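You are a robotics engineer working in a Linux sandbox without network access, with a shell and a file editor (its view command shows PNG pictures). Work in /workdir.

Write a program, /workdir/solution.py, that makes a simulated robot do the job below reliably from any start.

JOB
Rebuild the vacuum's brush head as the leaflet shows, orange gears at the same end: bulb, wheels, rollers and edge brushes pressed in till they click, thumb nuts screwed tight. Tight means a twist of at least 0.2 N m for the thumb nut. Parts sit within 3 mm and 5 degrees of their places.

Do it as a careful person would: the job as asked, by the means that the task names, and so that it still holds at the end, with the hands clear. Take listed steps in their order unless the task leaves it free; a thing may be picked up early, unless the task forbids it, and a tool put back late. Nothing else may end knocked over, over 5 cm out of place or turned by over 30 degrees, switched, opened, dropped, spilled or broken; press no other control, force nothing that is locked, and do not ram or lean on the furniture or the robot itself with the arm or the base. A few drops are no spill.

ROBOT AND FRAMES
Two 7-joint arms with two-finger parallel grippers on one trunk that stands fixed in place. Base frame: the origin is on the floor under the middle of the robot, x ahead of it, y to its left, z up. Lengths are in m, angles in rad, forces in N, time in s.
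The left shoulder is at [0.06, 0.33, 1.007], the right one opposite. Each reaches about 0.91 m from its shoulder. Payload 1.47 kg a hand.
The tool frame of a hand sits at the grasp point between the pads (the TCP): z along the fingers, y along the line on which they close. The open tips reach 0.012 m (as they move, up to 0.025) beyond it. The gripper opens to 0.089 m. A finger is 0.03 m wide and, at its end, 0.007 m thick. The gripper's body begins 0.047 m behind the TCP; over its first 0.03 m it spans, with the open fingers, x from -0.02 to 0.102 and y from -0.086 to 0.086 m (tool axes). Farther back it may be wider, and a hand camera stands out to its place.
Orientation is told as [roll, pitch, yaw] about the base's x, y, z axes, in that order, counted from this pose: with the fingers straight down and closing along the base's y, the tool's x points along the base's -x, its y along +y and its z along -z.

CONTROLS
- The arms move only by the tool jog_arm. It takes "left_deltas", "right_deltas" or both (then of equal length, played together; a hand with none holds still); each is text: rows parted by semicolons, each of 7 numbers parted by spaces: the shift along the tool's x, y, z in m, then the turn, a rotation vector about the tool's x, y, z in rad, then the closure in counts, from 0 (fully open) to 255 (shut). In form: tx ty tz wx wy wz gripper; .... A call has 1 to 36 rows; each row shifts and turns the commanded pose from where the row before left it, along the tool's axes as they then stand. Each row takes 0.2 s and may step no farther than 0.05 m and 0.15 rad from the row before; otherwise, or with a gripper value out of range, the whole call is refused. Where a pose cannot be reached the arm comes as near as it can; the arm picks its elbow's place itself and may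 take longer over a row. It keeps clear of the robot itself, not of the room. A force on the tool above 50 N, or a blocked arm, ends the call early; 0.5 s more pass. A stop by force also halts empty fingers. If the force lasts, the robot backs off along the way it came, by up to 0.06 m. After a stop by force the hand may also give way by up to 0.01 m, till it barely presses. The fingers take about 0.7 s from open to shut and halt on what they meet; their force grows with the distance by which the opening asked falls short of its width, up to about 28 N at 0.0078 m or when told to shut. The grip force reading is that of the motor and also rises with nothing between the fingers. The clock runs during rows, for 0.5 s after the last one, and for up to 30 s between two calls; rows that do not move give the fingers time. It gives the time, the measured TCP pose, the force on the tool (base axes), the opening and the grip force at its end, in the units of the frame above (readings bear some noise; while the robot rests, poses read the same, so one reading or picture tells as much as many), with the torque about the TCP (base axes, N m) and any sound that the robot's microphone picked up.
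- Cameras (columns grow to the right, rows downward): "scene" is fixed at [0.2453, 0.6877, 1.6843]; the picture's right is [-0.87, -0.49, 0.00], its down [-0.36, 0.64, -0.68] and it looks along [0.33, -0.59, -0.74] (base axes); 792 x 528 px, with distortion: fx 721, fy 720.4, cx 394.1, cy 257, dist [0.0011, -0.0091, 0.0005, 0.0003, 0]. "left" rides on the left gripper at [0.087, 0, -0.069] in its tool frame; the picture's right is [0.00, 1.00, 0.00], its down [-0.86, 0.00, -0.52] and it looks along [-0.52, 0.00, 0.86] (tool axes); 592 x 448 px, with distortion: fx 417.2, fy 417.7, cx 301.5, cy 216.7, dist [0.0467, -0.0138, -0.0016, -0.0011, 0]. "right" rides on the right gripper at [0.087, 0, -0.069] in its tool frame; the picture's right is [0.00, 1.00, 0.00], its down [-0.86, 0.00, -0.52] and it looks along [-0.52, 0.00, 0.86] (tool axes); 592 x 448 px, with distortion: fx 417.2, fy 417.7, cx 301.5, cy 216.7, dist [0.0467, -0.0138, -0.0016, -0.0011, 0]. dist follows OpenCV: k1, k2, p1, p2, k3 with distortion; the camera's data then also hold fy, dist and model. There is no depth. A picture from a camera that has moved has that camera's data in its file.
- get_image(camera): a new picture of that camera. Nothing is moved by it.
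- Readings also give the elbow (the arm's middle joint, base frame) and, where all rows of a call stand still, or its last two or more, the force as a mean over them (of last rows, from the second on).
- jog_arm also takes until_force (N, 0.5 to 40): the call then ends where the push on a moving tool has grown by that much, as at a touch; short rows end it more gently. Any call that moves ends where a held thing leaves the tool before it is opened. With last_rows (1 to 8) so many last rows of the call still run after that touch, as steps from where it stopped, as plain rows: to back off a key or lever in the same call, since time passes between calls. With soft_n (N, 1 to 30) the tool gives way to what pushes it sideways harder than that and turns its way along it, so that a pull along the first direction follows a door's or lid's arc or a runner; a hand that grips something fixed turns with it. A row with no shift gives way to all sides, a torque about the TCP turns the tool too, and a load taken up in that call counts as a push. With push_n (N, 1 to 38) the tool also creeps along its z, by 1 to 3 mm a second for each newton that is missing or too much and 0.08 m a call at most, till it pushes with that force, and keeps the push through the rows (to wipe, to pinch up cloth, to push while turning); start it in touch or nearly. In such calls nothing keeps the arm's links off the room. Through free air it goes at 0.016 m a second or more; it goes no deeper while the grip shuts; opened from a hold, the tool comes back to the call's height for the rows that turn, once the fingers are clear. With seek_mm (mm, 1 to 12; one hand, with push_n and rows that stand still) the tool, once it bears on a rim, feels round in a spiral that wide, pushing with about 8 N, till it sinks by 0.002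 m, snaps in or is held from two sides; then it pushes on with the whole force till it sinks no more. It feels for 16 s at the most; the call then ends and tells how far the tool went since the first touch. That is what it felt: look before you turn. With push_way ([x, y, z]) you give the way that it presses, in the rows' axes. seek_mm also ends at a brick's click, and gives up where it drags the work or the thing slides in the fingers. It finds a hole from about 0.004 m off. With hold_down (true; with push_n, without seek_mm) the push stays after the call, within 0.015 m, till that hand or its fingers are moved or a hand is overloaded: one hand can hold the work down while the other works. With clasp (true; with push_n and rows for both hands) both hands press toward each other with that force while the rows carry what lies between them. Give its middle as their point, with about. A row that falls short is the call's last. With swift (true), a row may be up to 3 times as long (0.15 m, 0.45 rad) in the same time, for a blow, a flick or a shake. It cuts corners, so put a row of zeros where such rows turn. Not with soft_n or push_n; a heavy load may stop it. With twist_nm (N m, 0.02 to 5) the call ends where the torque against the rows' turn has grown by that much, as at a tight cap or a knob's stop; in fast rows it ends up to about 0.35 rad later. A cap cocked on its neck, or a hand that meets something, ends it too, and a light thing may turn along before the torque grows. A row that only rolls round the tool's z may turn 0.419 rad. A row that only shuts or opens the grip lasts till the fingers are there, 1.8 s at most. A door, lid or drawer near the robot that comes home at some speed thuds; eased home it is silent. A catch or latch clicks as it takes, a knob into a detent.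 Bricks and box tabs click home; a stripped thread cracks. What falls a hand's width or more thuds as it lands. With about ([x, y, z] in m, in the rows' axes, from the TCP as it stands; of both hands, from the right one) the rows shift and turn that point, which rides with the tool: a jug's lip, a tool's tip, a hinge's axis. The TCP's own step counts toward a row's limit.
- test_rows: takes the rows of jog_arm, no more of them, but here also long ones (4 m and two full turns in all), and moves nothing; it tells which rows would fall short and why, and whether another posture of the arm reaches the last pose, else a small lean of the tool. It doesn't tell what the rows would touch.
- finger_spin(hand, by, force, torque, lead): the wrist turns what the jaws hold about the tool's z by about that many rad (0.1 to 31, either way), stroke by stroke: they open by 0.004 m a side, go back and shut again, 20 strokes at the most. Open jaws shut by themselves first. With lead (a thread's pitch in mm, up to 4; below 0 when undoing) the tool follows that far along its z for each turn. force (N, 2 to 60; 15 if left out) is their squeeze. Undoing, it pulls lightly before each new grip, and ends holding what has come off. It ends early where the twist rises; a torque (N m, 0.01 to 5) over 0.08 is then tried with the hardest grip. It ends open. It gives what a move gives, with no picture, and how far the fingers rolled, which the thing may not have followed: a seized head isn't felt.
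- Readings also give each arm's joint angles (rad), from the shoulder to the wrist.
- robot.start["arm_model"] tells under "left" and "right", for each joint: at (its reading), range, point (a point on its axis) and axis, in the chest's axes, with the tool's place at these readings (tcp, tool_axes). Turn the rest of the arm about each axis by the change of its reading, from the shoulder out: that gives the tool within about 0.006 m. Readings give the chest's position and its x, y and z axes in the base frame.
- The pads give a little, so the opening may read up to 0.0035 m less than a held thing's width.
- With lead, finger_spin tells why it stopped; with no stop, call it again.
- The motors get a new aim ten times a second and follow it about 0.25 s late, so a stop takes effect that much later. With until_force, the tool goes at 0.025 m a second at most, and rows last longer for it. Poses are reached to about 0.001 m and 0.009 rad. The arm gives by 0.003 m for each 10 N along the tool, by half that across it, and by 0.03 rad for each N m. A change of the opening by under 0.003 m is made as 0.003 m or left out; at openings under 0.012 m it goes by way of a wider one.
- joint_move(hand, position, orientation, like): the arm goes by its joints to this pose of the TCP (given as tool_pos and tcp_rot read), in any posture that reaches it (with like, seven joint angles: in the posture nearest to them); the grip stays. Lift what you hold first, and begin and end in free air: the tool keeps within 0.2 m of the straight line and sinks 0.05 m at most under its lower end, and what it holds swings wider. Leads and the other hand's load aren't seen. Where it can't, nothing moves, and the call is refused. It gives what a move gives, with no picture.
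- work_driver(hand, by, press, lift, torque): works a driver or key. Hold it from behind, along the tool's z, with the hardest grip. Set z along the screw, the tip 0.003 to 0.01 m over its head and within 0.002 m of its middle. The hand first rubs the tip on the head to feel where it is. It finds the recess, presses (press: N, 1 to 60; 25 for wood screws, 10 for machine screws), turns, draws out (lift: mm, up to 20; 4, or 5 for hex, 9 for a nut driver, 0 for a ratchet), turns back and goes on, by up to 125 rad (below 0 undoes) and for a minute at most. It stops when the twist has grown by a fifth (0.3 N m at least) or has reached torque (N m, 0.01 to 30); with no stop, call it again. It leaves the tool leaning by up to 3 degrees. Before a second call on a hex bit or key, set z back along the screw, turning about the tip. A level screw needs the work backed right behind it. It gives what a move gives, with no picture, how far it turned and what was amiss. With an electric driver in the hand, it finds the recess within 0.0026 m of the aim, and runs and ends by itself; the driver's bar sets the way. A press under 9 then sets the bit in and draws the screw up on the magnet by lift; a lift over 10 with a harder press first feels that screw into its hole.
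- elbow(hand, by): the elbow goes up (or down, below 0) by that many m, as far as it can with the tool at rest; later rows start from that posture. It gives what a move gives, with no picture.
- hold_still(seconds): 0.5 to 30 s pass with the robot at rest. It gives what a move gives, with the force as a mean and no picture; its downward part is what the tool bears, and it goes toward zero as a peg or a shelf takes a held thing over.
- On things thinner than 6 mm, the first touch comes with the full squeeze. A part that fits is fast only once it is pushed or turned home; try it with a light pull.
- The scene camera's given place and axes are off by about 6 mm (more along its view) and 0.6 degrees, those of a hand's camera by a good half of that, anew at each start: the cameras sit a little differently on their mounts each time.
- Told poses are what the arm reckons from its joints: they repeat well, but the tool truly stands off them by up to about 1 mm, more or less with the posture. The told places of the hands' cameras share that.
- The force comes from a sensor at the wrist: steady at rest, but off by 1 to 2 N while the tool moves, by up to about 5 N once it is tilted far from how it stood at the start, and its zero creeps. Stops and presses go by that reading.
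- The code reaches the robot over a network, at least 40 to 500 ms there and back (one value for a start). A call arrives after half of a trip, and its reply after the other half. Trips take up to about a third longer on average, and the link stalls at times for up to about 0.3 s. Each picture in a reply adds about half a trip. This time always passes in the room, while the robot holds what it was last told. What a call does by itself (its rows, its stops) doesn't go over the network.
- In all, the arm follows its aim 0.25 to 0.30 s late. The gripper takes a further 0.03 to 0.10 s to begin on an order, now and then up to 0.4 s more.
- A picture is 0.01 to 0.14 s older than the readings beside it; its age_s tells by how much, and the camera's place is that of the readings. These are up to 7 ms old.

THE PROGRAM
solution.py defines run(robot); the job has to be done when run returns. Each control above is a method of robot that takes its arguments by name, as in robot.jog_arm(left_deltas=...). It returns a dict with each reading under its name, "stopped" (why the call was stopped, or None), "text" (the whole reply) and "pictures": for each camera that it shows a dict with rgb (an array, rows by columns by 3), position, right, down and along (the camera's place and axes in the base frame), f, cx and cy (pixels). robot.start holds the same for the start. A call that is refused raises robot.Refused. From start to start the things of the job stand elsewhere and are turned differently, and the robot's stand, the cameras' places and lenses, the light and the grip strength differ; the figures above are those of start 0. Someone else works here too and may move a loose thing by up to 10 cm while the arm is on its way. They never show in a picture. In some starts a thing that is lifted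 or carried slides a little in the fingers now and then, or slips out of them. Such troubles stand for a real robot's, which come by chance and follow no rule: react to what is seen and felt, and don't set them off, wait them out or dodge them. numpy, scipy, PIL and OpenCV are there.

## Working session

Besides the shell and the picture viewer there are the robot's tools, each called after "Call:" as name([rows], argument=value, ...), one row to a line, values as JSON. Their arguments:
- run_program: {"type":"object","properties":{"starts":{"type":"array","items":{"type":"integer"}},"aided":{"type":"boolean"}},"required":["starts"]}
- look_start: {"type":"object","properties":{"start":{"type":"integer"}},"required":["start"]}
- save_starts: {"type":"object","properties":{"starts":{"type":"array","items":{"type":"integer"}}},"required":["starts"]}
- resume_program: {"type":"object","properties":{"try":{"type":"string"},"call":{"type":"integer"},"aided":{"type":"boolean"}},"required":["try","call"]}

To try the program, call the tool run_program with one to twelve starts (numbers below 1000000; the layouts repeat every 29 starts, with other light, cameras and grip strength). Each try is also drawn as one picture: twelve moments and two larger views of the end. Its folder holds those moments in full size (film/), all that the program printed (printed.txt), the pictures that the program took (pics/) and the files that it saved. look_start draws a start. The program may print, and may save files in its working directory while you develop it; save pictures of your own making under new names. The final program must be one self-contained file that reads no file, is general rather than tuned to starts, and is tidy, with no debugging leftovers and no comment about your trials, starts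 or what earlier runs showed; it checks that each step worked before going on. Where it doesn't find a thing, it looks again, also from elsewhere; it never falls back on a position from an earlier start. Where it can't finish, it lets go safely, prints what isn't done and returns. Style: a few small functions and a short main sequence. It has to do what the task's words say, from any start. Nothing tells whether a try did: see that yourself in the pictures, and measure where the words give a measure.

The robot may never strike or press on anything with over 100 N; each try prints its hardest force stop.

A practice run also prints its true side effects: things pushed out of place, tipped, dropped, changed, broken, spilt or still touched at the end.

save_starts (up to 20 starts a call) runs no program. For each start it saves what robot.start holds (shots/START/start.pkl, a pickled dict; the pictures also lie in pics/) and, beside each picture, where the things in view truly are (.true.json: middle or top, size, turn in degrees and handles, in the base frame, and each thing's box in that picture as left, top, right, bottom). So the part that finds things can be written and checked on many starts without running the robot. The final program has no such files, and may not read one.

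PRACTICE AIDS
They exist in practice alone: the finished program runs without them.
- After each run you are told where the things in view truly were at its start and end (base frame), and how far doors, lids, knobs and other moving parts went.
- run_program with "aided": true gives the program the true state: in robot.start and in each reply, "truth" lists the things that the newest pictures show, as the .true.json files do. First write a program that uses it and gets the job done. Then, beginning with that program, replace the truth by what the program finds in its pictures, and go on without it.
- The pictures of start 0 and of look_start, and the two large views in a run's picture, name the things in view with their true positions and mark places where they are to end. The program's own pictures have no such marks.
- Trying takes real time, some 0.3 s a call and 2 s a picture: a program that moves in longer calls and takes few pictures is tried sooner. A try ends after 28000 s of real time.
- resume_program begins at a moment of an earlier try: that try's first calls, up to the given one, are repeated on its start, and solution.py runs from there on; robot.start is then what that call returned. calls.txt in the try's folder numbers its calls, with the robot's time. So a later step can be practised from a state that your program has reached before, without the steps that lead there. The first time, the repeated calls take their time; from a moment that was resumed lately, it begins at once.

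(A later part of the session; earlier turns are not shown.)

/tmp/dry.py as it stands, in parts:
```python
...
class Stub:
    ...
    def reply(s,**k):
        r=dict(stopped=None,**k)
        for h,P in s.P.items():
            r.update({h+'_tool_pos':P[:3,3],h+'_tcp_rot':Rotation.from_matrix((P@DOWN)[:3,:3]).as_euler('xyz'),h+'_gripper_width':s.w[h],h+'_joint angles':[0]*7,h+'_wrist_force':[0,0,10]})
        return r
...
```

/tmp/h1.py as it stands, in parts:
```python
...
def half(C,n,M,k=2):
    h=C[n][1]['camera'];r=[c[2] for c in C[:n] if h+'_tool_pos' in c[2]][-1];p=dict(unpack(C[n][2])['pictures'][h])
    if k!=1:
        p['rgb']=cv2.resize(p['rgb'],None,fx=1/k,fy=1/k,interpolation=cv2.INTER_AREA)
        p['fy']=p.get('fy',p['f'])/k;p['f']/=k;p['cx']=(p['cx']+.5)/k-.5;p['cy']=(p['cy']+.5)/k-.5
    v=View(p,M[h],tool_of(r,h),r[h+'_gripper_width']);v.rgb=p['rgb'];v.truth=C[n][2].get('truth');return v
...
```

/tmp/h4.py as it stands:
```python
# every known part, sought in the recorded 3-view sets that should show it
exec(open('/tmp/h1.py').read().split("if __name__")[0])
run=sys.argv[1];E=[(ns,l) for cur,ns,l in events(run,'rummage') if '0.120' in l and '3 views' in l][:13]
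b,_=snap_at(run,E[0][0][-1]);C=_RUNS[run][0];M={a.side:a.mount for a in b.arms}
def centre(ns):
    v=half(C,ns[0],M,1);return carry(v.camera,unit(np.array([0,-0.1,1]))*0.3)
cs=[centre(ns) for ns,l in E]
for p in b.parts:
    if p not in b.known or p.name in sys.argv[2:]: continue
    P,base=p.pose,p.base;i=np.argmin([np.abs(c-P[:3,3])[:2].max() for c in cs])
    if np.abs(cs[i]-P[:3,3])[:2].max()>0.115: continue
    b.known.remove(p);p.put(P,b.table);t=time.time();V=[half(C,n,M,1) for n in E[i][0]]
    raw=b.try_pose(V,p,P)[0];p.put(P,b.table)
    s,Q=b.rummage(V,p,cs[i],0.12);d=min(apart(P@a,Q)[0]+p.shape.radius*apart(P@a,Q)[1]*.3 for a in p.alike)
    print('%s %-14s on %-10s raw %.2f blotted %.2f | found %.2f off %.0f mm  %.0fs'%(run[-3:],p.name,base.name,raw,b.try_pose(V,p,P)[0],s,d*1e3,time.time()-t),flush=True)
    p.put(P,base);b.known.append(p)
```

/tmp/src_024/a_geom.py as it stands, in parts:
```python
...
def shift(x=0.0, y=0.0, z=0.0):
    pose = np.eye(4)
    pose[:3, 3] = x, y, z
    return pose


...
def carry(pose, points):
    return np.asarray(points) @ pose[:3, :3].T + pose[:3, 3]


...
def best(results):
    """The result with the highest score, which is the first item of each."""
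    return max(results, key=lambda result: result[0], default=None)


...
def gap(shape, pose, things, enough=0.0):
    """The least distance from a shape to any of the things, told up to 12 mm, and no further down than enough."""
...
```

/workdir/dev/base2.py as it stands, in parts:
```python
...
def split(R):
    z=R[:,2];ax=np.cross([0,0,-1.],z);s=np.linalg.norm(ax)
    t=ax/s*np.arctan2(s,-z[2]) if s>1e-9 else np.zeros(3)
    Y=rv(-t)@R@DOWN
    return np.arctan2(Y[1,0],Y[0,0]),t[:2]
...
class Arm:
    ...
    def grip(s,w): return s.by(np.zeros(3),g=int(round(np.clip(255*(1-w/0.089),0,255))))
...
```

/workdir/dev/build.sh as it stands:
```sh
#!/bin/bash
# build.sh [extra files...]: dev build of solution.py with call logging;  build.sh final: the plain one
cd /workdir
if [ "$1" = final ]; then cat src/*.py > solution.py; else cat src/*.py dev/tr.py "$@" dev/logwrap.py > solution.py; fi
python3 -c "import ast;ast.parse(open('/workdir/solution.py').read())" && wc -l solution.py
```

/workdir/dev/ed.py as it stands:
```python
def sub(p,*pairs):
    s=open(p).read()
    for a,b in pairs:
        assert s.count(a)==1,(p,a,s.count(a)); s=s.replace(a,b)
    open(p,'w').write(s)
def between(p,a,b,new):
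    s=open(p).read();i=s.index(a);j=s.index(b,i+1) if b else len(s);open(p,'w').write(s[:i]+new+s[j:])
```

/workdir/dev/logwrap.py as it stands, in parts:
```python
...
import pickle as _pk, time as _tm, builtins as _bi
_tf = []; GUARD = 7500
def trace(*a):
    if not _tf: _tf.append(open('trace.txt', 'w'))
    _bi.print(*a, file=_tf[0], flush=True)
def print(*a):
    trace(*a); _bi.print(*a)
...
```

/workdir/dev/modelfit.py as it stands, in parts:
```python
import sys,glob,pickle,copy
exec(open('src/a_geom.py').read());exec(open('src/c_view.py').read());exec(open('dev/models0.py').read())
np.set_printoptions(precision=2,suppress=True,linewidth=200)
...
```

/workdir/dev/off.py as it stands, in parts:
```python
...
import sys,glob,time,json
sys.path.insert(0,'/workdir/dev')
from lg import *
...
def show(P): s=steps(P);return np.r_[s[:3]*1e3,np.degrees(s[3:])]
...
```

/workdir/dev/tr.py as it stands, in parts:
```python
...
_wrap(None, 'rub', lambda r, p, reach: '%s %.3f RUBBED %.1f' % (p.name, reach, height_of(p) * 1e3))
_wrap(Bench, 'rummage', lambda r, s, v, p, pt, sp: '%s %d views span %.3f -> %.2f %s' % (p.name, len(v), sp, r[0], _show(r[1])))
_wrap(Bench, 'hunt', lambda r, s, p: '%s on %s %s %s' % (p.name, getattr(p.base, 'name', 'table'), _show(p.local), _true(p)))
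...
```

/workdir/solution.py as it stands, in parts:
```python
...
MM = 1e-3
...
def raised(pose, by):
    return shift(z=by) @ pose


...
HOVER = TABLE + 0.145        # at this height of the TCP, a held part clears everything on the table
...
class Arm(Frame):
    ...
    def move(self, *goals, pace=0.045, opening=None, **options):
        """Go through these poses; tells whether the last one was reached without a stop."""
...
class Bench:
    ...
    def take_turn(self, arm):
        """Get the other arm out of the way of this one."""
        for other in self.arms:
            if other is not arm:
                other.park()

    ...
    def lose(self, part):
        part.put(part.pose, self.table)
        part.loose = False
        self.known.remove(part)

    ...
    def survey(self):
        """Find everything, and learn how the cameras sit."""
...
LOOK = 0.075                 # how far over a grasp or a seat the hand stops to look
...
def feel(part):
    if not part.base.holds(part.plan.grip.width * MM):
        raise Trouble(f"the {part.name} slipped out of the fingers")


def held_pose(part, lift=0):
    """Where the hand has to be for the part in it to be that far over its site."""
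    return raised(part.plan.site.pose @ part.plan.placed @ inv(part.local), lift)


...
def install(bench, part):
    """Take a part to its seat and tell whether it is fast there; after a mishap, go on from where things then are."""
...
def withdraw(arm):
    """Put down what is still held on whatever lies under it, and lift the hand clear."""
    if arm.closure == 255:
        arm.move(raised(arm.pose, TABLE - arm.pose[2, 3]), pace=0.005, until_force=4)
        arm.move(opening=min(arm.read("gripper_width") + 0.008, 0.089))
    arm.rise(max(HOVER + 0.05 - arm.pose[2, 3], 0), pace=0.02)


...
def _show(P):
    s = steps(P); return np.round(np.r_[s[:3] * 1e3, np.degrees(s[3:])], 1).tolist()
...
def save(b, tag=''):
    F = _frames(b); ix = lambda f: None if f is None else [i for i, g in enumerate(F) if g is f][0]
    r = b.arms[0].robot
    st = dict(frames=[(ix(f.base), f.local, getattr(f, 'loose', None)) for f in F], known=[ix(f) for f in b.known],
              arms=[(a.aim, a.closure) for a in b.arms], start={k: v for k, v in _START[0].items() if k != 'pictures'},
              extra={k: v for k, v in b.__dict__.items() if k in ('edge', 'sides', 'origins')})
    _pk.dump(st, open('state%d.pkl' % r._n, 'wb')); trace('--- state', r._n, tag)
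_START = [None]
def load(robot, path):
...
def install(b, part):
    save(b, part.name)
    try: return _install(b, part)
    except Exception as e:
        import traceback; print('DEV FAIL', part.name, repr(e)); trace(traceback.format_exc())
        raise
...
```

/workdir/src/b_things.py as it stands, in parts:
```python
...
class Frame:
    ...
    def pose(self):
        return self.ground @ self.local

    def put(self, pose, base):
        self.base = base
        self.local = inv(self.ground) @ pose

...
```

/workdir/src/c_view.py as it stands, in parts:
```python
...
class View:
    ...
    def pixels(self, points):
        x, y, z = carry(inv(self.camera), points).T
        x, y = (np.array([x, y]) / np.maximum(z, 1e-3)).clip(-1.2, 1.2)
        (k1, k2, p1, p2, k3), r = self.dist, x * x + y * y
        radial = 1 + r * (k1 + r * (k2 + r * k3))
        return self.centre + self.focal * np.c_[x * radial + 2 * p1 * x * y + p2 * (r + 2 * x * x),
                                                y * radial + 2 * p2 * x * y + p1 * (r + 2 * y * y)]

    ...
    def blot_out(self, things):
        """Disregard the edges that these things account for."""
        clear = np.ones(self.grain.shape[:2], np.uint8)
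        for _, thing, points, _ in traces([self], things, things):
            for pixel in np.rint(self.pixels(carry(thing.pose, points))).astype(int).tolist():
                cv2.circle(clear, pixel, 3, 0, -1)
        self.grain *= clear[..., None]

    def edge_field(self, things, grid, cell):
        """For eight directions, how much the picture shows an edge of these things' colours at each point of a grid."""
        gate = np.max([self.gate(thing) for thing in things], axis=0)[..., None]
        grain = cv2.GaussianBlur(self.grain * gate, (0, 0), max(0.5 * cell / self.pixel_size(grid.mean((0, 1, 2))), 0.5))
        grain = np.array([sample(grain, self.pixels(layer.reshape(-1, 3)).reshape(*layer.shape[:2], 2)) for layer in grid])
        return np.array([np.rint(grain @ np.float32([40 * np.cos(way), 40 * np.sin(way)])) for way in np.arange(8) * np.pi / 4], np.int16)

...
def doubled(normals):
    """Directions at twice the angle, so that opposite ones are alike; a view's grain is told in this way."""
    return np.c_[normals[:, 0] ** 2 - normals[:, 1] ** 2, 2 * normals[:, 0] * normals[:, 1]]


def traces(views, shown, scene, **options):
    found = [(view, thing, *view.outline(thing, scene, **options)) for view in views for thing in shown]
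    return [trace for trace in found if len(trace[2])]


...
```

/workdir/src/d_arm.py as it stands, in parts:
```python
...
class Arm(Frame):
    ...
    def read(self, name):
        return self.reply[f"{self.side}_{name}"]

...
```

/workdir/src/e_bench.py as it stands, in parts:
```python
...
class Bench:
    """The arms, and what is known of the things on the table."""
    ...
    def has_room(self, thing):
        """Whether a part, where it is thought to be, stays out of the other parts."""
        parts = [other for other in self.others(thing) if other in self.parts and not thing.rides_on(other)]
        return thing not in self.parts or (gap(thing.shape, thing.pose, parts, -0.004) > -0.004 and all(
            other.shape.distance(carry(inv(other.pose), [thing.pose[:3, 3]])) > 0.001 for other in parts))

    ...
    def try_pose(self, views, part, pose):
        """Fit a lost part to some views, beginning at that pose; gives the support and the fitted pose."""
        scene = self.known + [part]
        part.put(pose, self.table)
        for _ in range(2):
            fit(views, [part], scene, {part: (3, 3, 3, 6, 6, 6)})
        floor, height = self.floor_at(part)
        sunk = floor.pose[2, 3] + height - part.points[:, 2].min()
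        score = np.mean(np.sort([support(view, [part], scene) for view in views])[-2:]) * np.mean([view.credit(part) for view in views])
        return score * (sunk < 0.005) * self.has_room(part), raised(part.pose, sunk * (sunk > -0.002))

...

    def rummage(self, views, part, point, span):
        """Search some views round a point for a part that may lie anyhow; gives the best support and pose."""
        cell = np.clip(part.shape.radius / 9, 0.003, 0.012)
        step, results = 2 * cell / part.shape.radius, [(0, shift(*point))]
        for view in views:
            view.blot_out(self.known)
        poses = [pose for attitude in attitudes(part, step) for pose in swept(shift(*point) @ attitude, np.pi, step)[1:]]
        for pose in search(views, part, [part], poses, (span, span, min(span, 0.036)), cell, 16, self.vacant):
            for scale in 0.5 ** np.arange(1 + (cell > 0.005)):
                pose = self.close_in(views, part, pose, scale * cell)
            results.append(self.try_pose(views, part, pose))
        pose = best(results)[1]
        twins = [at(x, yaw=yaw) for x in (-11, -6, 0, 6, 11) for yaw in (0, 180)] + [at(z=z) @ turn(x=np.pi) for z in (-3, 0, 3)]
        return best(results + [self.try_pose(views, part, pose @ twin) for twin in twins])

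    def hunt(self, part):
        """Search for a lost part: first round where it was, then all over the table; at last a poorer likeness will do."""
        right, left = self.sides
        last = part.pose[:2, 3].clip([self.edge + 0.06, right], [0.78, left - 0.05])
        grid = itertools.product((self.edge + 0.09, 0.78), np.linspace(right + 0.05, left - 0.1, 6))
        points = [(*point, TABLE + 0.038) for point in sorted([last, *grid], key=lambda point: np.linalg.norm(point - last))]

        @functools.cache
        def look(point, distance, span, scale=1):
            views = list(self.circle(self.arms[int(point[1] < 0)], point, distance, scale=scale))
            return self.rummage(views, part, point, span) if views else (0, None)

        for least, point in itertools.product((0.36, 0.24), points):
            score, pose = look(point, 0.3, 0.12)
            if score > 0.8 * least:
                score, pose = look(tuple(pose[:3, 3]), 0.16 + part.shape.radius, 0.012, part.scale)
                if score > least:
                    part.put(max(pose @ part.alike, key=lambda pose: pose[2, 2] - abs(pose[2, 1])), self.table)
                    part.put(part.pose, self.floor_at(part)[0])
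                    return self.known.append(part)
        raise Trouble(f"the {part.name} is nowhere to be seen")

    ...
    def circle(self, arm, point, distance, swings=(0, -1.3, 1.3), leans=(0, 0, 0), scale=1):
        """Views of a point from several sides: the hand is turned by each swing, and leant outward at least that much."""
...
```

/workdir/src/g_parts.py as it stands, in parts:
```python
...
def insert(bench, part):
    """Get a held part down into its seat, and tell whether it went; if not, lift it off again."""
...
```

```bash
cd /workdir; python3 - <<'EOF'
import sys;sys.path.insert(0,'/workdir/dev')
from ed import *
between('src/c_view.py','        clear = np.ones(self.grain.shape[:2], np.uint8)','    def edge_field','''        known = np.zeros_like(self.grain)
        for _, thing, points, normals in traces([self], things, things):
            for pixel, way in zip(np.rint(self.pixels(carry(thing.pose, points))).astype(int).tolist(), doubled(normals).tolist()):
                cv2.circle(known, pixel, 2, way, -1)
        self.grain *= (self.grain * known).sum(2, keepdims=True) < 0.2

''')
sub('src/e_bench.py',
('''        return score * (sunk < 0.005) * self.has_room(part), raised''','''        borne = part.pose[0, 3] > self.edge and (sunk > -0.005 or gap(part.shape, part.pose, self.known, 0.004) < 0.004)
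        return score * (borne and sunk < 0.005 and self.has_room(part)), raised'''),
('''    def rummage(self, views, part, point, span):
        """Search some views round a point for a part that may lie anyhow; gives the best support and pose."""
        cell = np.clip(part.shape.radius / 9, 0.003, 0.012)
        step, results = 2 * cell / part.shape.radius, [(0, shift(*point))]
''','''    def rummage(self, views, part, point, span, likely):
        """Search some views round a point for a part, in the likely poses and in any other; gives the best support and pose."""
        cell = np.clip(part.shape.radius / 9, 0.003, 0.012)
        step, results = 2 * cell / part.shape.radius, [(0, shift(*point))]
        results += [self.try_pose(views, part, pose) for pose in likely if np.abs(pose[:2, 3] - point[:2]).max() < span]
        if best(results)[0] > 0.5:
            return best(results)
'''),
('self.rummage(views, part, point, span) if views','self.rummage(views, part, point, span, likely) if views'),
('''        right, left = self.sides
        last =''','''        (right, left), likely = self.sides, [part.pose, part.seat.pose, (part.plan.source if part.plan else part).pose]
        last ='''))
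sub('dev/tr.py',("lambda r, s, v, p, pt, sp: '%s %d views","lambda r, s, v, p, pt, sp, lk: '%s %d views"))
s=open('/tmp/h4.py').read()
s=s.replace("cs[i],0.12)","cs[i],0.12,[])").replace("    p.put(P,base);b.known.append(p)","""    p.put(P,base);b.known.append(p)
""").replace("if p not in b.known or p.name in sys.argv[2:]: continue","if p not in b.known or b.parts.index(p) not in (0,2,3,5,7,13,15): continue")
s+='''
# false positives: a second copy sought where there is none
b0=Bench(b.arms[0].robot)
for k in map(int,sys.argv[2].split(',')):
    p=b0.parts[k];b.parts.append(p);p.put(np.eye(4),b.table)
    for i in 0,2,4:
        V=[half(C,n,M,1) for n in E[i][0]];s,Q=b.rummage(V,p,cs[i],0.12,[]);print('FALSE',p.name,'%.2f'%s,show(Q)[:3],flush=True)
'''
open('/tmp/h4.py','w').write(s)
EOF
export OMP_NUM_THREADS=1; (timeout 500 python3 /tmp/h4.py 024_start315 1,6,7,13,16,11 > /tmp/o1.txt 2>&1 &) ; timeout 500 python3 /tmp/h4.py 024_start312 2,8,15,6,3 > /tmp/o2.txt 2>&1; sleep 5; cat /tmp/o1.txt /tmp/o2.txt
```

```text
315 circuit board  on shell      raw 0.36 blotted 0.30 | found 0.14 off 158 mm  97s
315 bearing block  on drive tray raw 0.58 blotted 0.50 | found 0.20 off 89 mm  60s
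315 motor          on drive tray raw 0.60 blotted 0.41 | found 0.20 off 33 mm  18s
315 brush roll     on drive tray raw 0.40 blotted 0.35 | found 0.42 off 4 mm  15s
315 front roller   on sole tray  raw 0.54 blotted 0.39 | found 0.44 off 4 mm  7s
315 squeegee       on sole tray  raw 0.52 blotted 0.20 | found 0.16 off 6 mm  15s
FALSE bulb 0.16 [594.77  -4.41 764.24]
FALSE bulb 0.03 [648.33 -71.82 761.69]
FALSE bulb 0.18 [ 709.38 -258.51  773.35]
FALSE lens 0.26 [619.47 -67.69 768.43]
FALSE lens 0.17 [ 487.15 -297.1   779.18]
FALSE lens 0.14 [ 753.7  -222.06  772.61]
FALSE brush roll 0.07 [561.97 -66.17 781.83]
FALSE brush roll 0.00 [ 573.28 -163.25  789.38]
FALSE brush roll 0.00 [ 782.59 -163.72  791.49]
FALSE front roller 0.01 [523.45  56.98 792.88]
FALSE front roller 0.11 [ 604.19 -270.73  788.96]
FALSE front roller 0.00 [ 782.59 -163.72  791.49]
FALSE edge brush 0.03 [ 503.84 -139.37  767.69]
FALSE edge brush 0.01 [ 591.88 -230.29  772.58]
FALSE edge brush 0.08 [ 745.08 -227.13  770.36]
FALSE thumb nut 0.21 [601.95  -8.95 766.38]
FALSE thumb nut 0.08 [ 539.69 -287.53  768.25]
FALSE thumb nut 0.19 [ 711.35 -283.79  779.53]
312 circuit board  on shell      raw 0.34 blotted 0.29 | found 0.12 off 149 mm  100s
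312 idler gear     on shell      raw 0.58 blotted 0.41 | found 0.27 off 6 mm  9s
312 bearing block  on shell      raw 0.55 blotted 0.44 | found 0.42 off 3 mm  57s
312 brush roll     on drive tray raw 0.26 blotted 0.23 | found 0.27 off 4 mm  12s
312 front roller   on sole tray  raw 0.51 blotted 0.39 | found 0.42 off 1 mm  7s
312 squeegee       on sole tray  raw 0.48 blotted 0.29 | found 0.34 off 2 mm  15s
FALSE idler gear 0.16 [603.03 -31.66 778.65]
FALSE idler gear 0.19 [600.93  45.99 774.59]
FALSE idler gear 0.06 [892.45  51.85 765.75]
FALSE rear wheel 0.09 [602.11  12.12 776.78]
FALSE rear wheel 0.16 [606.46  43.18 777.21]
FALSE rear wheel 0.08 [699.14 260.25 782.47]
FALSE squeegee 0.10 [608.26 -88.72 789.45]
FALSE squeegee 0.01 [662.77 267.69 763.08]
FALSE squeegee 0.09 [907.19 136.01 780.14]
FALSE lens 0.08 [ 502.2  -122.68  786.85]
FALSE lens 0.00 [571.07 136.08 784.9 ]
FALSE lens 0.08 [690.92 265.37 769.15]
FALSE bearing block 0.27 [594.23  14.29 770.83]
FALSE bearing block 0.22 [587.55  15.29 791.25]
```

Call:
save_starts(starts=[299,302,303,309])

```text
shots/299: start.pkl, pics/000_scene.true.json, pics/000_right.true.json, pics/000_left.true.json
shots/302: start.pkl, pics/000_scene.true.json, pics/000_right.true.json, pics/000_left.true.json
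shots/303: start.pkl, pics/000_scene.true.json, pics/000_right.true.json, pics/000_left.true.json
shots/309: start.pkl, pics/000_scene.true.json, pics/000_right.true.json, pics/000_left.true.json
```

```bash
cd /workdir; cat dev/mk13.py | head -30
```

```text
# mk13.py '{start: [(part index, drop fraction or None), ...]}' -> dev/ex13.py
import sys,pickle
J=eval(sys.argv[1]);K={}
for s,v in J.items():
    st=pickle.load(open(f'/workdir/shots/{s}/start.pkl','rb'));K[tuple(round(float(x),3) for x in list(st['left_tool_pos'])+list(st['right_tool_pos']))]=dict(v)
assert len(K)==len(J)
open('/workdir/dev/ex13.py','w').write('''# own drops, and recovery from them
_JOBS = %r
def _job():
    key = np.r_[_START[0]['left_tool_pos'], _START[0]['right_tool_pos']]
    return _JOBS[min(_JOBS, key=lambda k: np.abs(key - k).sum())]
_inst2, _lu, _hunt, _DROP, _N = install, line_up, Bench.hunt, {}, [0]
def install(b, part):
    k = b.parts.index(part)
    if k in _job():
        _DROP[part], _N[0] = _job()[k], 0
        try: return _inst2(b, part)
        except _Enough:
            print('DEV FAIL too many hunts', part.name)
            if part in b.known: b.known.remove(part)
class _Enough(BaseException): pass
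_rum = Bench.rummage
def _rum2(s, *a):
    _N[0] += 1
    if _N[0] > 9: raise _Enough
    return _rum(s, *a)
Bench.rummage = _rum2
def line_up(b, part):
    if part.plan.site is part.seat and _DROP.get(part) is not None:
        arm = part.base; up = [raised(p, max(HOVER - p[2, 3], 0)) for p in (arm.pose, held_pose(part, LOOK))]
```

```bash
cd /workdir; cat > dev/mk14.py <<'EOF'
# mk14.py '{start: [(part index, when), ...]}' -> dev/ex14.py ; when: None, fraction of the way, 'lift', 'seat', 'low', 'slide'
import sys,pickle
J=eval(sys.argv[1]);K={}
for s,v in J.items():
    st=pickle.load(open(f'/workdir/shots/{s}/start.pkl','rb'));K[tuple(round(float(x),3) for x in list(st['left_tool_pos'])+list(st['right_tool_pos']))]=v
assert len(K)==len(J)
open('/workdir/dev/ex14.py','w').write('''# own drops, and recovery from them
_JOBS = %r
def _job():
    key = np.r_[_START[0]['left_tool_pos'], _START[0]['right_tool_pos']]
    return _JOBS[min(_JOBS, key=lambda k: np.abs(key - k).sum())]
_lu, _th, _DROP, _N = line_up, take_hold, {}, [0]
class _Enough(BaseException): pass
_rum = Bench.rummage
def _rum2(s, *a):
    _N[0] += 1
    if _N[0] > 13: raise _Enough
    return _rum(s, *a)
Bench.rummage = _rum2
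def _drop(b, part):
    arm = part.base; _DROP.pop(part)
    arm.move(opening=part.plan.grip.width * MM + 0.012); arm.move(opening=0)
    trace('DROP', part.name, _show(part.pose)); save(b, 'dropped'); feel(part)
def take_hold(part, plan):
    if _DROP.get(part) == 'slide':
        _DROP.pop(part); part.put(raised(part.pose, 0.007), part.base); trace('SLIDE', part.name)
    return _th(part, plan)
def line_up(b, part):
    when, arm = _DROP.get(part), part.base
    if part.plan.site is part.seat and when is not None:
        if when == 'low': _lu(b, part)
        elif when != 'lift':
            up = [raised(p, max(HOVER - p[2, 3], 0)) for p in (arm.pose, held_pose(part, LOOK))]
            path = arm.between(*up, 0.01); b.take_turn(arm)
            arm.move(*([*up, held_pose(part, LOOK)] if when == 'seat' else [up[0], path[int(when * (len(path) - 1))]]))
        _drop(b, part)
    return _lu(b, part)
def run(robot):
    b = Bench(robot); b.survey()
    for k, when in _job():
        part = b.parts[k]; _DROP[part], _N[0] = when, 0; trace('JOB', k, when)
        try: print('RESULT', k, part.name, when, install(b, part), 't %%.0f' %% max(a.reply['t'] for a in b.arms))
        except (_Enough, Exception) as e:
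            print('RESULT', k, part.name, when, 'FAILED', repr(e))
            for a in b.arms: withdraw(a)
            if part in b.known and part.base in b.arms: b.lose(part)
''' % K)
EOF
python3 dev/mk14.py "{299:[(0,'lift'),(1,'seat'),(2,0.9),(3,0.5),(4,'lift'),(5,0.5),(6,0.7),(7,0.5),(8,0.5)], 302:[(8,'lift'),(9,'seat'),(5,'seat'),(6,'low'),(3,'slide'),(4,'seat'),(7,'seat'),(0,0.8),(2,'lift'),(1,'slide')], 303:[(10,0.5),(11,0.6),(12,'seat'),(13,0.4),(14,'seat'),(15,'seat'),(16,0.7),(17,'seat')], 309:[(10,'slide'),(16,'low'),(17,0.3),(15,0.6),(13,'lift'),(14,0.8),(11,'slide'),(12,0.3)]}" && sed -i 's/GUARD = 7500/GUARD = 6300/' dev/logwrap.py && OMP_NUM_THREADS=1 timeout 300 python3 /tmp/dry.py 4 2>&1 | tail -1; dev/build.sh dev/ex14.py; python3 -m pyflakes solution.py 2>/dev/null | head; cp -r src /tmp/src_025; python3 -c "
import sys;sys.path.insert(0,'/workdir');import solution"
```

```text
RESULT True
1849 solution.py
```

Call:
run_program(starts=[299,302,303,309], aided=true)

```text
start 299: the program ran to its end; ended at 2329 s after 718 calls; force stops 0; side effects: none; picture: runs/026_start299/film.png
truly, at the start (base frame, m): brush head shell middle [0.671, 0.037, 0.78], turned 173.0 degrees; brush roll middle [0.703, 0.433, 0.778], turned -6.0 degrees; brush motor middle [0.817, 0.287, 0.772], turned -96.0 degrees; idler gear middle [0.632, 0.377, 0.773], turned -96.0 degrees; circuit board middle [0.697, 0.275, 0.773], turned -96.0 degrees; headlamp lens middle [0.751, 0.294, 0.774], turned -96.0 degrees; sole plate middle [0.753, -0.283, 0.771], turned -91.0 degrees; squeegee strip middle [0.623, -0.281, 0.764], turned -91.0 degrees; bearing block middle [0.636, 0.316, 0.774], turned -96.0 degrees; bearing block middle [0.63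, 0.262, 0.774], turned -96.0 degrees; headlamp bulb middle [0.696, 0.365, 0.77], turned -96.0 degrees; rear wheel middle [0.57, 0.358, 0.779], turned -96.0 degrees; front roller middle [0.617, -0.176, 0.766], turned -91.0 degrees; edge brush middle [0.566, -0.185, 0.763], turned -1.0 degrees; thumb nut middle [0.57, -0.25, 0.76], turned -91.0 degrees; rear wheel middle [0.562, 0.284, 0.779], turned -96.0 degrees
truly, at the end (base frame, m): brush head shell middle [0.568, 0.062, 0.78], turned -84.0 degrees; brush roll middle [0.633, 0.49, 0.778], turned -1.0 degrees; brush motor middle [0.976, 0.275, 0.768], turned -70.0 degrees; idler gear middle [0.578, -0.04, 0.778], turned 95.0 degrees; circuit board middle [0.639, 0.332, 0.773], turned -90.0 degrees; headlamp lens middle [0.693, 0.356, 0.774], turned -91.0 degrees; sole plate middle [0.734, -0.419, 0.771], turned -90.0 degrees; squeegee strip middle [0.604, -0.42, 0.764], turned -90.0 degrees; bearing block middle [1.0, 0.315, 0.756], turned 110.0 degrees; bearing block middle [0.639, 0.047, 0.76], turned -147.0 degrees; headlamp bulb middle [0.499, 0.054, 0.77], turned -110.0 degrees; rear wheel middle [0.507, 0.403, 0.779], turned -91.0 degrees; front roller middle [0.596, -0.315, 0.766], turned -90.0 degrees; edge brush middle [0.546, -0.325, 0.763], turned 0.0 degrees; thumb nut middle [0.551, -0.39, 0.76], turned -90.0 degrees; rear wheel middle [0.506, 0.329, 0.779], turned -91.0 degrees
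Mishap: the circuit board slipped out of the fingers.
DEV FAIL circuit board Trouble('the circuit board is nowhere to be seen')
RESULT 0 circuit board lift FAILED Trouble('the circuit board is nowhere to be seen')
Mishap: the bulb slipped out of the fingers.
RESULT 1 bulb seat True t 857
Mishap: the idler gear slipped out of the fingers.
Mishap: the fingers did not get hold of the idler gear.
Mishap: no hand can grip the idler gear where it lies.
Mishap: the right arm was stopped on its way: stopped in row 10 (right hand): the held thing left the tool; the commanded pose is now the measured one.
RESULT 2 idler gear 0.9 True t 1283
Mishap: the bearing block slipped out of the fingers.
Mishap: no hand can grip the bearing block where it lies.
Mishap: no hand can grip the bearing block where it lies.
Mishap: no hand can grip the bearing block where it lies.
Mishap: no hand can grip the bearing block where it lies.
Mishap: no hand can grip the bearing block where it lies.
DEV FAIL bearing block Trouble('the bearing block could not be fitted')
RESULT 3 bearing block 0.5 FAILED Trouble('the bearing block could not be fitted')
Mishap: the bearing block slipped out of the fingers.
RESULT 4 bearing block lift FAILED _Enough()
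Mishap: the motor slipped out of the fingers.
DEV GUARD

start 302: the program ran to its end; ended at 2468 s after 1053 calls; force stops 1, the hardest at 50 N; side effects: bh bulb is still touched; picture: runs/026_start302/film.png
truly, at the start (base frame, m): brush head shell middle [0.731, 0.099, 0.78], turned 1.0 degrees; brush roll middle [0.753, 0.497, 0.778], turned -2.0 degrees; brush motor middle [0.877, 0.359, 0.772], turned -92.0 degrees; idler gear middle [0.686, 0.437, 0.773], turned -92.0 degrees; circuit board middle [0.757, 0.339, 0.773], turned -92.0 degrees; headlamp lens middle [0.81, 0.363, 0.774], turned -92.0 degrees; sole plate middle [0.8, -0.241, 0.771], turned -94.0 degrees; squeegee strip middle [0.67, -0.233, 0.764], turned -94.0 degrees; bearing block middle [0.694, 0.377, 0.774], turned -92.0 degrees; bearing block middle [0.692, 0.322, 0.774], turned -92.0 degrees; headlamp bulb middle [0.75, 0.43, 0.77], turned -92.0 degrees; rear wheel middle [0.625, 0.414, 0.779], turned -92.0 degrees; front roller middle [0.67, -0.127, 0.766], turned -94.0 degrees; edge brush middle [0.619, -0.134, 0.763], turned -4.0 degrees; thumb nut middle [0.601, -0.21, 0.76], turned -147.0 degrees; rear wheel middle [0.623, 0.339, 0.779], turned -92.0 degrees
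truly, at the end (base frame, m): brush head shell middle [0.63, 0.059, 0.78], turned -90.0 degrees; brush roll middle [0.587, 0.06, 0.78], turned -85.0 degrees; brush motor middle [0.659, -0.001, 0.776], turned -90.0 degrees; idler gear middle [0.682, 0.475, 0.769], turned -91.0 degrees; circuit board middle [0.66, 0.11, 0.773], turned 90.0 degrees; headlamp lens middle [0.541, 0.06, 0.774], turned 90.0 degrees; sole plate middle [0.734, -0.384, 0.771], turned -90.0 degrees; squeegee strip middle [0.604, -0.385, 0.764], turned -90.0 degrees; bearing block middle [0.597, -0.059, 0.774], turned -90.0 degrees; headlamp bulb middle [0.612, 0.48, 0.77], turned -71.0 degrees; rear wheel middle [0.697, 0.174, 0.793], turned -90.0 degrees; front roller middle [0.596, -0.28, 0.766], turned -90.0 degrees; edge brush middle [0.545, -0.29, 0.763], turned 0.0 degrees; thumb nut middle [0.533, -0.367, 0.76], turned -143.0 degrees; rear wheel middle [0.506, 0.335, 0.779], turned -91.0 degrees; front roller middle [0.597, -0.49, 0.766], turned -90.0 degrees
Mishap: the rear wheel slipped out of the fingers.
DEV FAIL rear wheel Trouble('the rear wheel is nowhere to be seen')
RESULT 8 rear wheel lift FAILED Trouble('the rear wheel is nowhere to be seen')
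Mishap: the rear wheel slipped out of the fingers.
RESULT 9 rear wheel seat True t 628
Mishap: the motor slipped out of the fingers.
RESULT 5 motor seat True t 714
Mishap: the lens slipped out of the fingers.
RESULT 6 lens low True t 839
RESULT 3 bearing block slide True t 938
Mishap: the bearing block slipped out of the fingers.
RESULT 4 bearing block seat True t 1024
Mishap: the brush roll slipped out of the fingers.
RESULT 7 brush roll seat True t 1110
Mishap: the circuit board slipped out of the fingers.
Mishap: the fingers did not get hold of the circuit board.
RESULT 0 circuit board 0.8 True t 1566
DEV FAIL idler gear Trouble('the idler gear could not be fitted')
RESULT 2 idler gear lift FAILED Trouble('the idler gear could not be fitted')
Mishap: the bulb would not go into its seat.
Mishap: the bulb would not go into its seat.
DEV GUARD

start 303: the program ran to its end; ended at 1923 s after 612 calls; force stops 0; side effects: bh roller0 on the floor; picture: runs/026_start303/film.png
truly, at the start (base frame, m): brush head shell middle [0.714, 0.101, 0.78], turned -82.0 degrees; brush roll middle [0.724, 0.515, 0.778], turned 10.0 degrees; brush motor middle [0.874, 0.405, 0.772], turned -80.0 degrees; idler gear middle [0.671, 0.442, 0.773], turned -80.0 degrees; circuit board middle [0.761, 0.361, 0.773], turned -80.0 degrees; headlamp lens middle [0.808, 0.395, 0.774], turned -80.0 degrees; sole plate middle [0.798, -0.23, 0.771], turned -90.0 degrees; squeegee strip middle [0.668, -0.23, 0.764], turned -90.0 degrees; bearing block middle [0.691, 0.385, 0.774], turned -80.0 degrees; bearing block middle [0.701, 0.33, 0.774], turned -80.0 degrees; headlamp bulb middle [0.736, 0.448, 0.77], turned -80.0 degrees; rear wheel middle [0.617, 0.407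, 0.779], turned -80.0 degrees; front roller middle [0.66, -0.125, 0.766], turned -90.0 degrees; edge brush middle [0.61, -0.135, 0.763], turned 0.0 degrees; thumb nut middle [0.615, -0.2, 0.76], turned -90.0 degrees; rear wheel middle [0.63, 0.333, 0.779], turned -80.0 degrees
truly, at the end (base frame, m): brush head shell middle [0.622, -0.071, 0.78], turned -92.0 degrees; brush roll middle [0.63, 0.517, 0.778], turned 0.0 degrees; brush motor middle [0.759, 0.384, 0.772], turned -90.0 degrees; idler gear middle [0.565, 0.454, 0.773], turned -90.0 degrees; sole plate middle [0.622, -0.071, 0.803], turned -91.0 degrees; squeegee strip middle [0.585, -0.073, 0.756], turned 98.0 degrees; rear wheel middle [0.505, 0.429, 0.779], turned -90.0 degrees; front roller middle [0.51, 0.26, 0.009], turned -134.0 degrees; edge brush middle [0.592, 0.056, 0.808], turned 89.0 degrees; thumb nut middle [0.696, -0.023, 0.805], turned -162.0 degrees; rear wheel middle [0.506, 0.354, 0.779], turned -90.0 degrees; front roller middle [0.545, -0.144, 0.808], turned 88.0 degrees; edge brush middle [0.586, -0.196, 0.808], turned 89.0 degrees; thumb nut middle [0.693, -0.123, 0.809], turned -13.0 degrees; brush head sole tray middle [0.677, -0.385, 0.759], turned -90.0 degrees; brush head drive tray middle [0.63, 0.429, 0.767], turned -90.0 degrees
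Mishap: the sole plate slipped out of the fingers.
RESULT 10 sole plate 0.5 True t 334
Mishap: the thumb nut slipped out of the fingers.
RESULT 11 thumb nut 0.6 False t 502
Mishap: the thumb nut slipped out of the fingers.
RESULT 12 thumb nut seat True t 754
Mishap: the front roller slipped out of the fingers.
RESULT 13 front roller 0.4 True t 908
Mishap: the front roller slipped out of the fingers.
DEV FAIL front roller Trouble('the front roller is nowhere to be seen')
RESULT 14 front roller seat FAILED Trouble('the front roller is nowhere to be seen')
Mishap: the squeegee slipped out of the fingers.
DEV FAIL squeegee Trouble('the squeegee is nowhere to be seen')
RESULT 15 squeegee seat FAILED Trouble('the squeegee is nowhere to be seen')
Mishap: the edge brush slipped out of the fingers.
RESULT 16 edge brush 0.7 True t 1748
Mishap: the edge brush slipped out of the fingers.
RESULT 17 edge brush seat True t 1923

start 309: the program ran to its end; ended at 1731 s after 618 calls; force stops 0; side effects: none; picture: runs/026_start309/film.png
truly, at the start (base frame, m): brush head shell middle [0.695, 0.012, 0.78], turned -88.0 degrees; brush roll middle [0.733, 0.412, 0.778], turned 3.0 degrees; brush motor middle [0.868, 0.285, 0.772], turned -87.0 degrees; idler gear middle [0.672, 0.346, 0.773], turned -87.0 degrees; circuit board middle [0.751, 0.255, 0.773], turned -87.0 degrees; headlamp lens middle [0.802, 0.283, 0.774], turned -87.0 degrees; sole plate middle [0.798, -0.33, 0.771], turned -90.0 degrees; squeegee strip middle [0.668, -0.33, 0.764], turned -90.0 degrees; bearing block middle [0.684, 0.286, 0.774], turned -87.0 degrees; bearing block middle [0.687, 0.232, 0.774], turned -87.0 degrees; headlamp bulb middle [0.736, 0.344, 0.77],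 turned -87.0 degrees; rear wheel middle [0.613, 0.318, 0.779], turned -87.0 degrees; front roller middle [0.66, -0.225, 0.766], turned -90.0 degrees; edge brush middle [0.61, -0.235, 0.763], turned 0.0 degrees; thumb nut middle [0.615, -0.3, 0.76], turned -90.0 degrees; rear wheel middle [0.617, 0.243, 0.779], turned -87.0 degrees
truly, at the end (base frame, m): brush head shell middle [0.604, -0.096, 0.78], turned -74.0 degrees; brush roll middle [0.631, 0.49, 0.778], turned 0.0 degrees; brush motor middle [0.758, 0.356, 0.772], turned -90.0 degrees; idler gear middle [0.565, 0.428, 0.773], turned -90.0 degrees; circuit board middle [0.639, 0.333, 0.773], turned -90.0 degrees; headlamp lens middle [0.691, 0.357, 0.774], turned -90.0 degrees; sole plate middle [0.605, -0.096, 0.803], turned -74.0 degrees; squeegee strip middle [0.651, 0.235, 0.76], turned 0.0 degrees; bearing block middle [0.574, 0.368, 0.774], turned -90.0 degrees; bearing block middle [0.574, 0.313, 0.774], turned -90.0 degrees; headlamp bulb middle [0.63, 0.423, 0.77], turned -90.0 degrees; rear wheel middle [0.505, 0.404, 0.779], turned -90.0 degrees; front roller middle [0.512, -0.045, 0.808], turned -74.0 degrees; edge brush middle [0.608, -0.226, 0.808], turned 106.0 degrees; thumb nut middle [0.688, -0.124, 0.805], turned 53.0 degrees; rear wheel middle [0.505, 0.328, 0.779], turned -90.0 degrees
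RESULT 10 sole plate slide True t 265
Mishap: the edge brush slipped out of the fingers.
RESULT 16 edge brush low True t 406
Mishap: the edge brush slipped out of the fingers.
RESULT 17 edge brush 0.3 True t 580
Mishap: the squeegee slipped out of the fingers.
Mishap: no hand can get hold of the shell.
Mishap: no hand can get hold of the shell.
Mishap: no hand can get hold of the shell.
Mishap: no hand can get hold of the shell.
Mishap: no hand can get hold of the shell.
DEV FAIL squeegee Trouble('the squeegee could not be fitted')
RESULT 15 squeegee 0.6 FAILED Trouble('the squeegee could not be fitted')
Mishap: the front roller slipped out of the fingers.
RESULT 13 front roller lift True t 944
Mishap: the front roller slipped out of the fingers.
RESULT 14 front roller 0.8 True t 1082
RESULT 11 thumb nut slide True t 1413
Mishap: the thumb nut slipped out of the fingers.
RESULT 12 thumb nut 0.3 FAILED _Enough()
```

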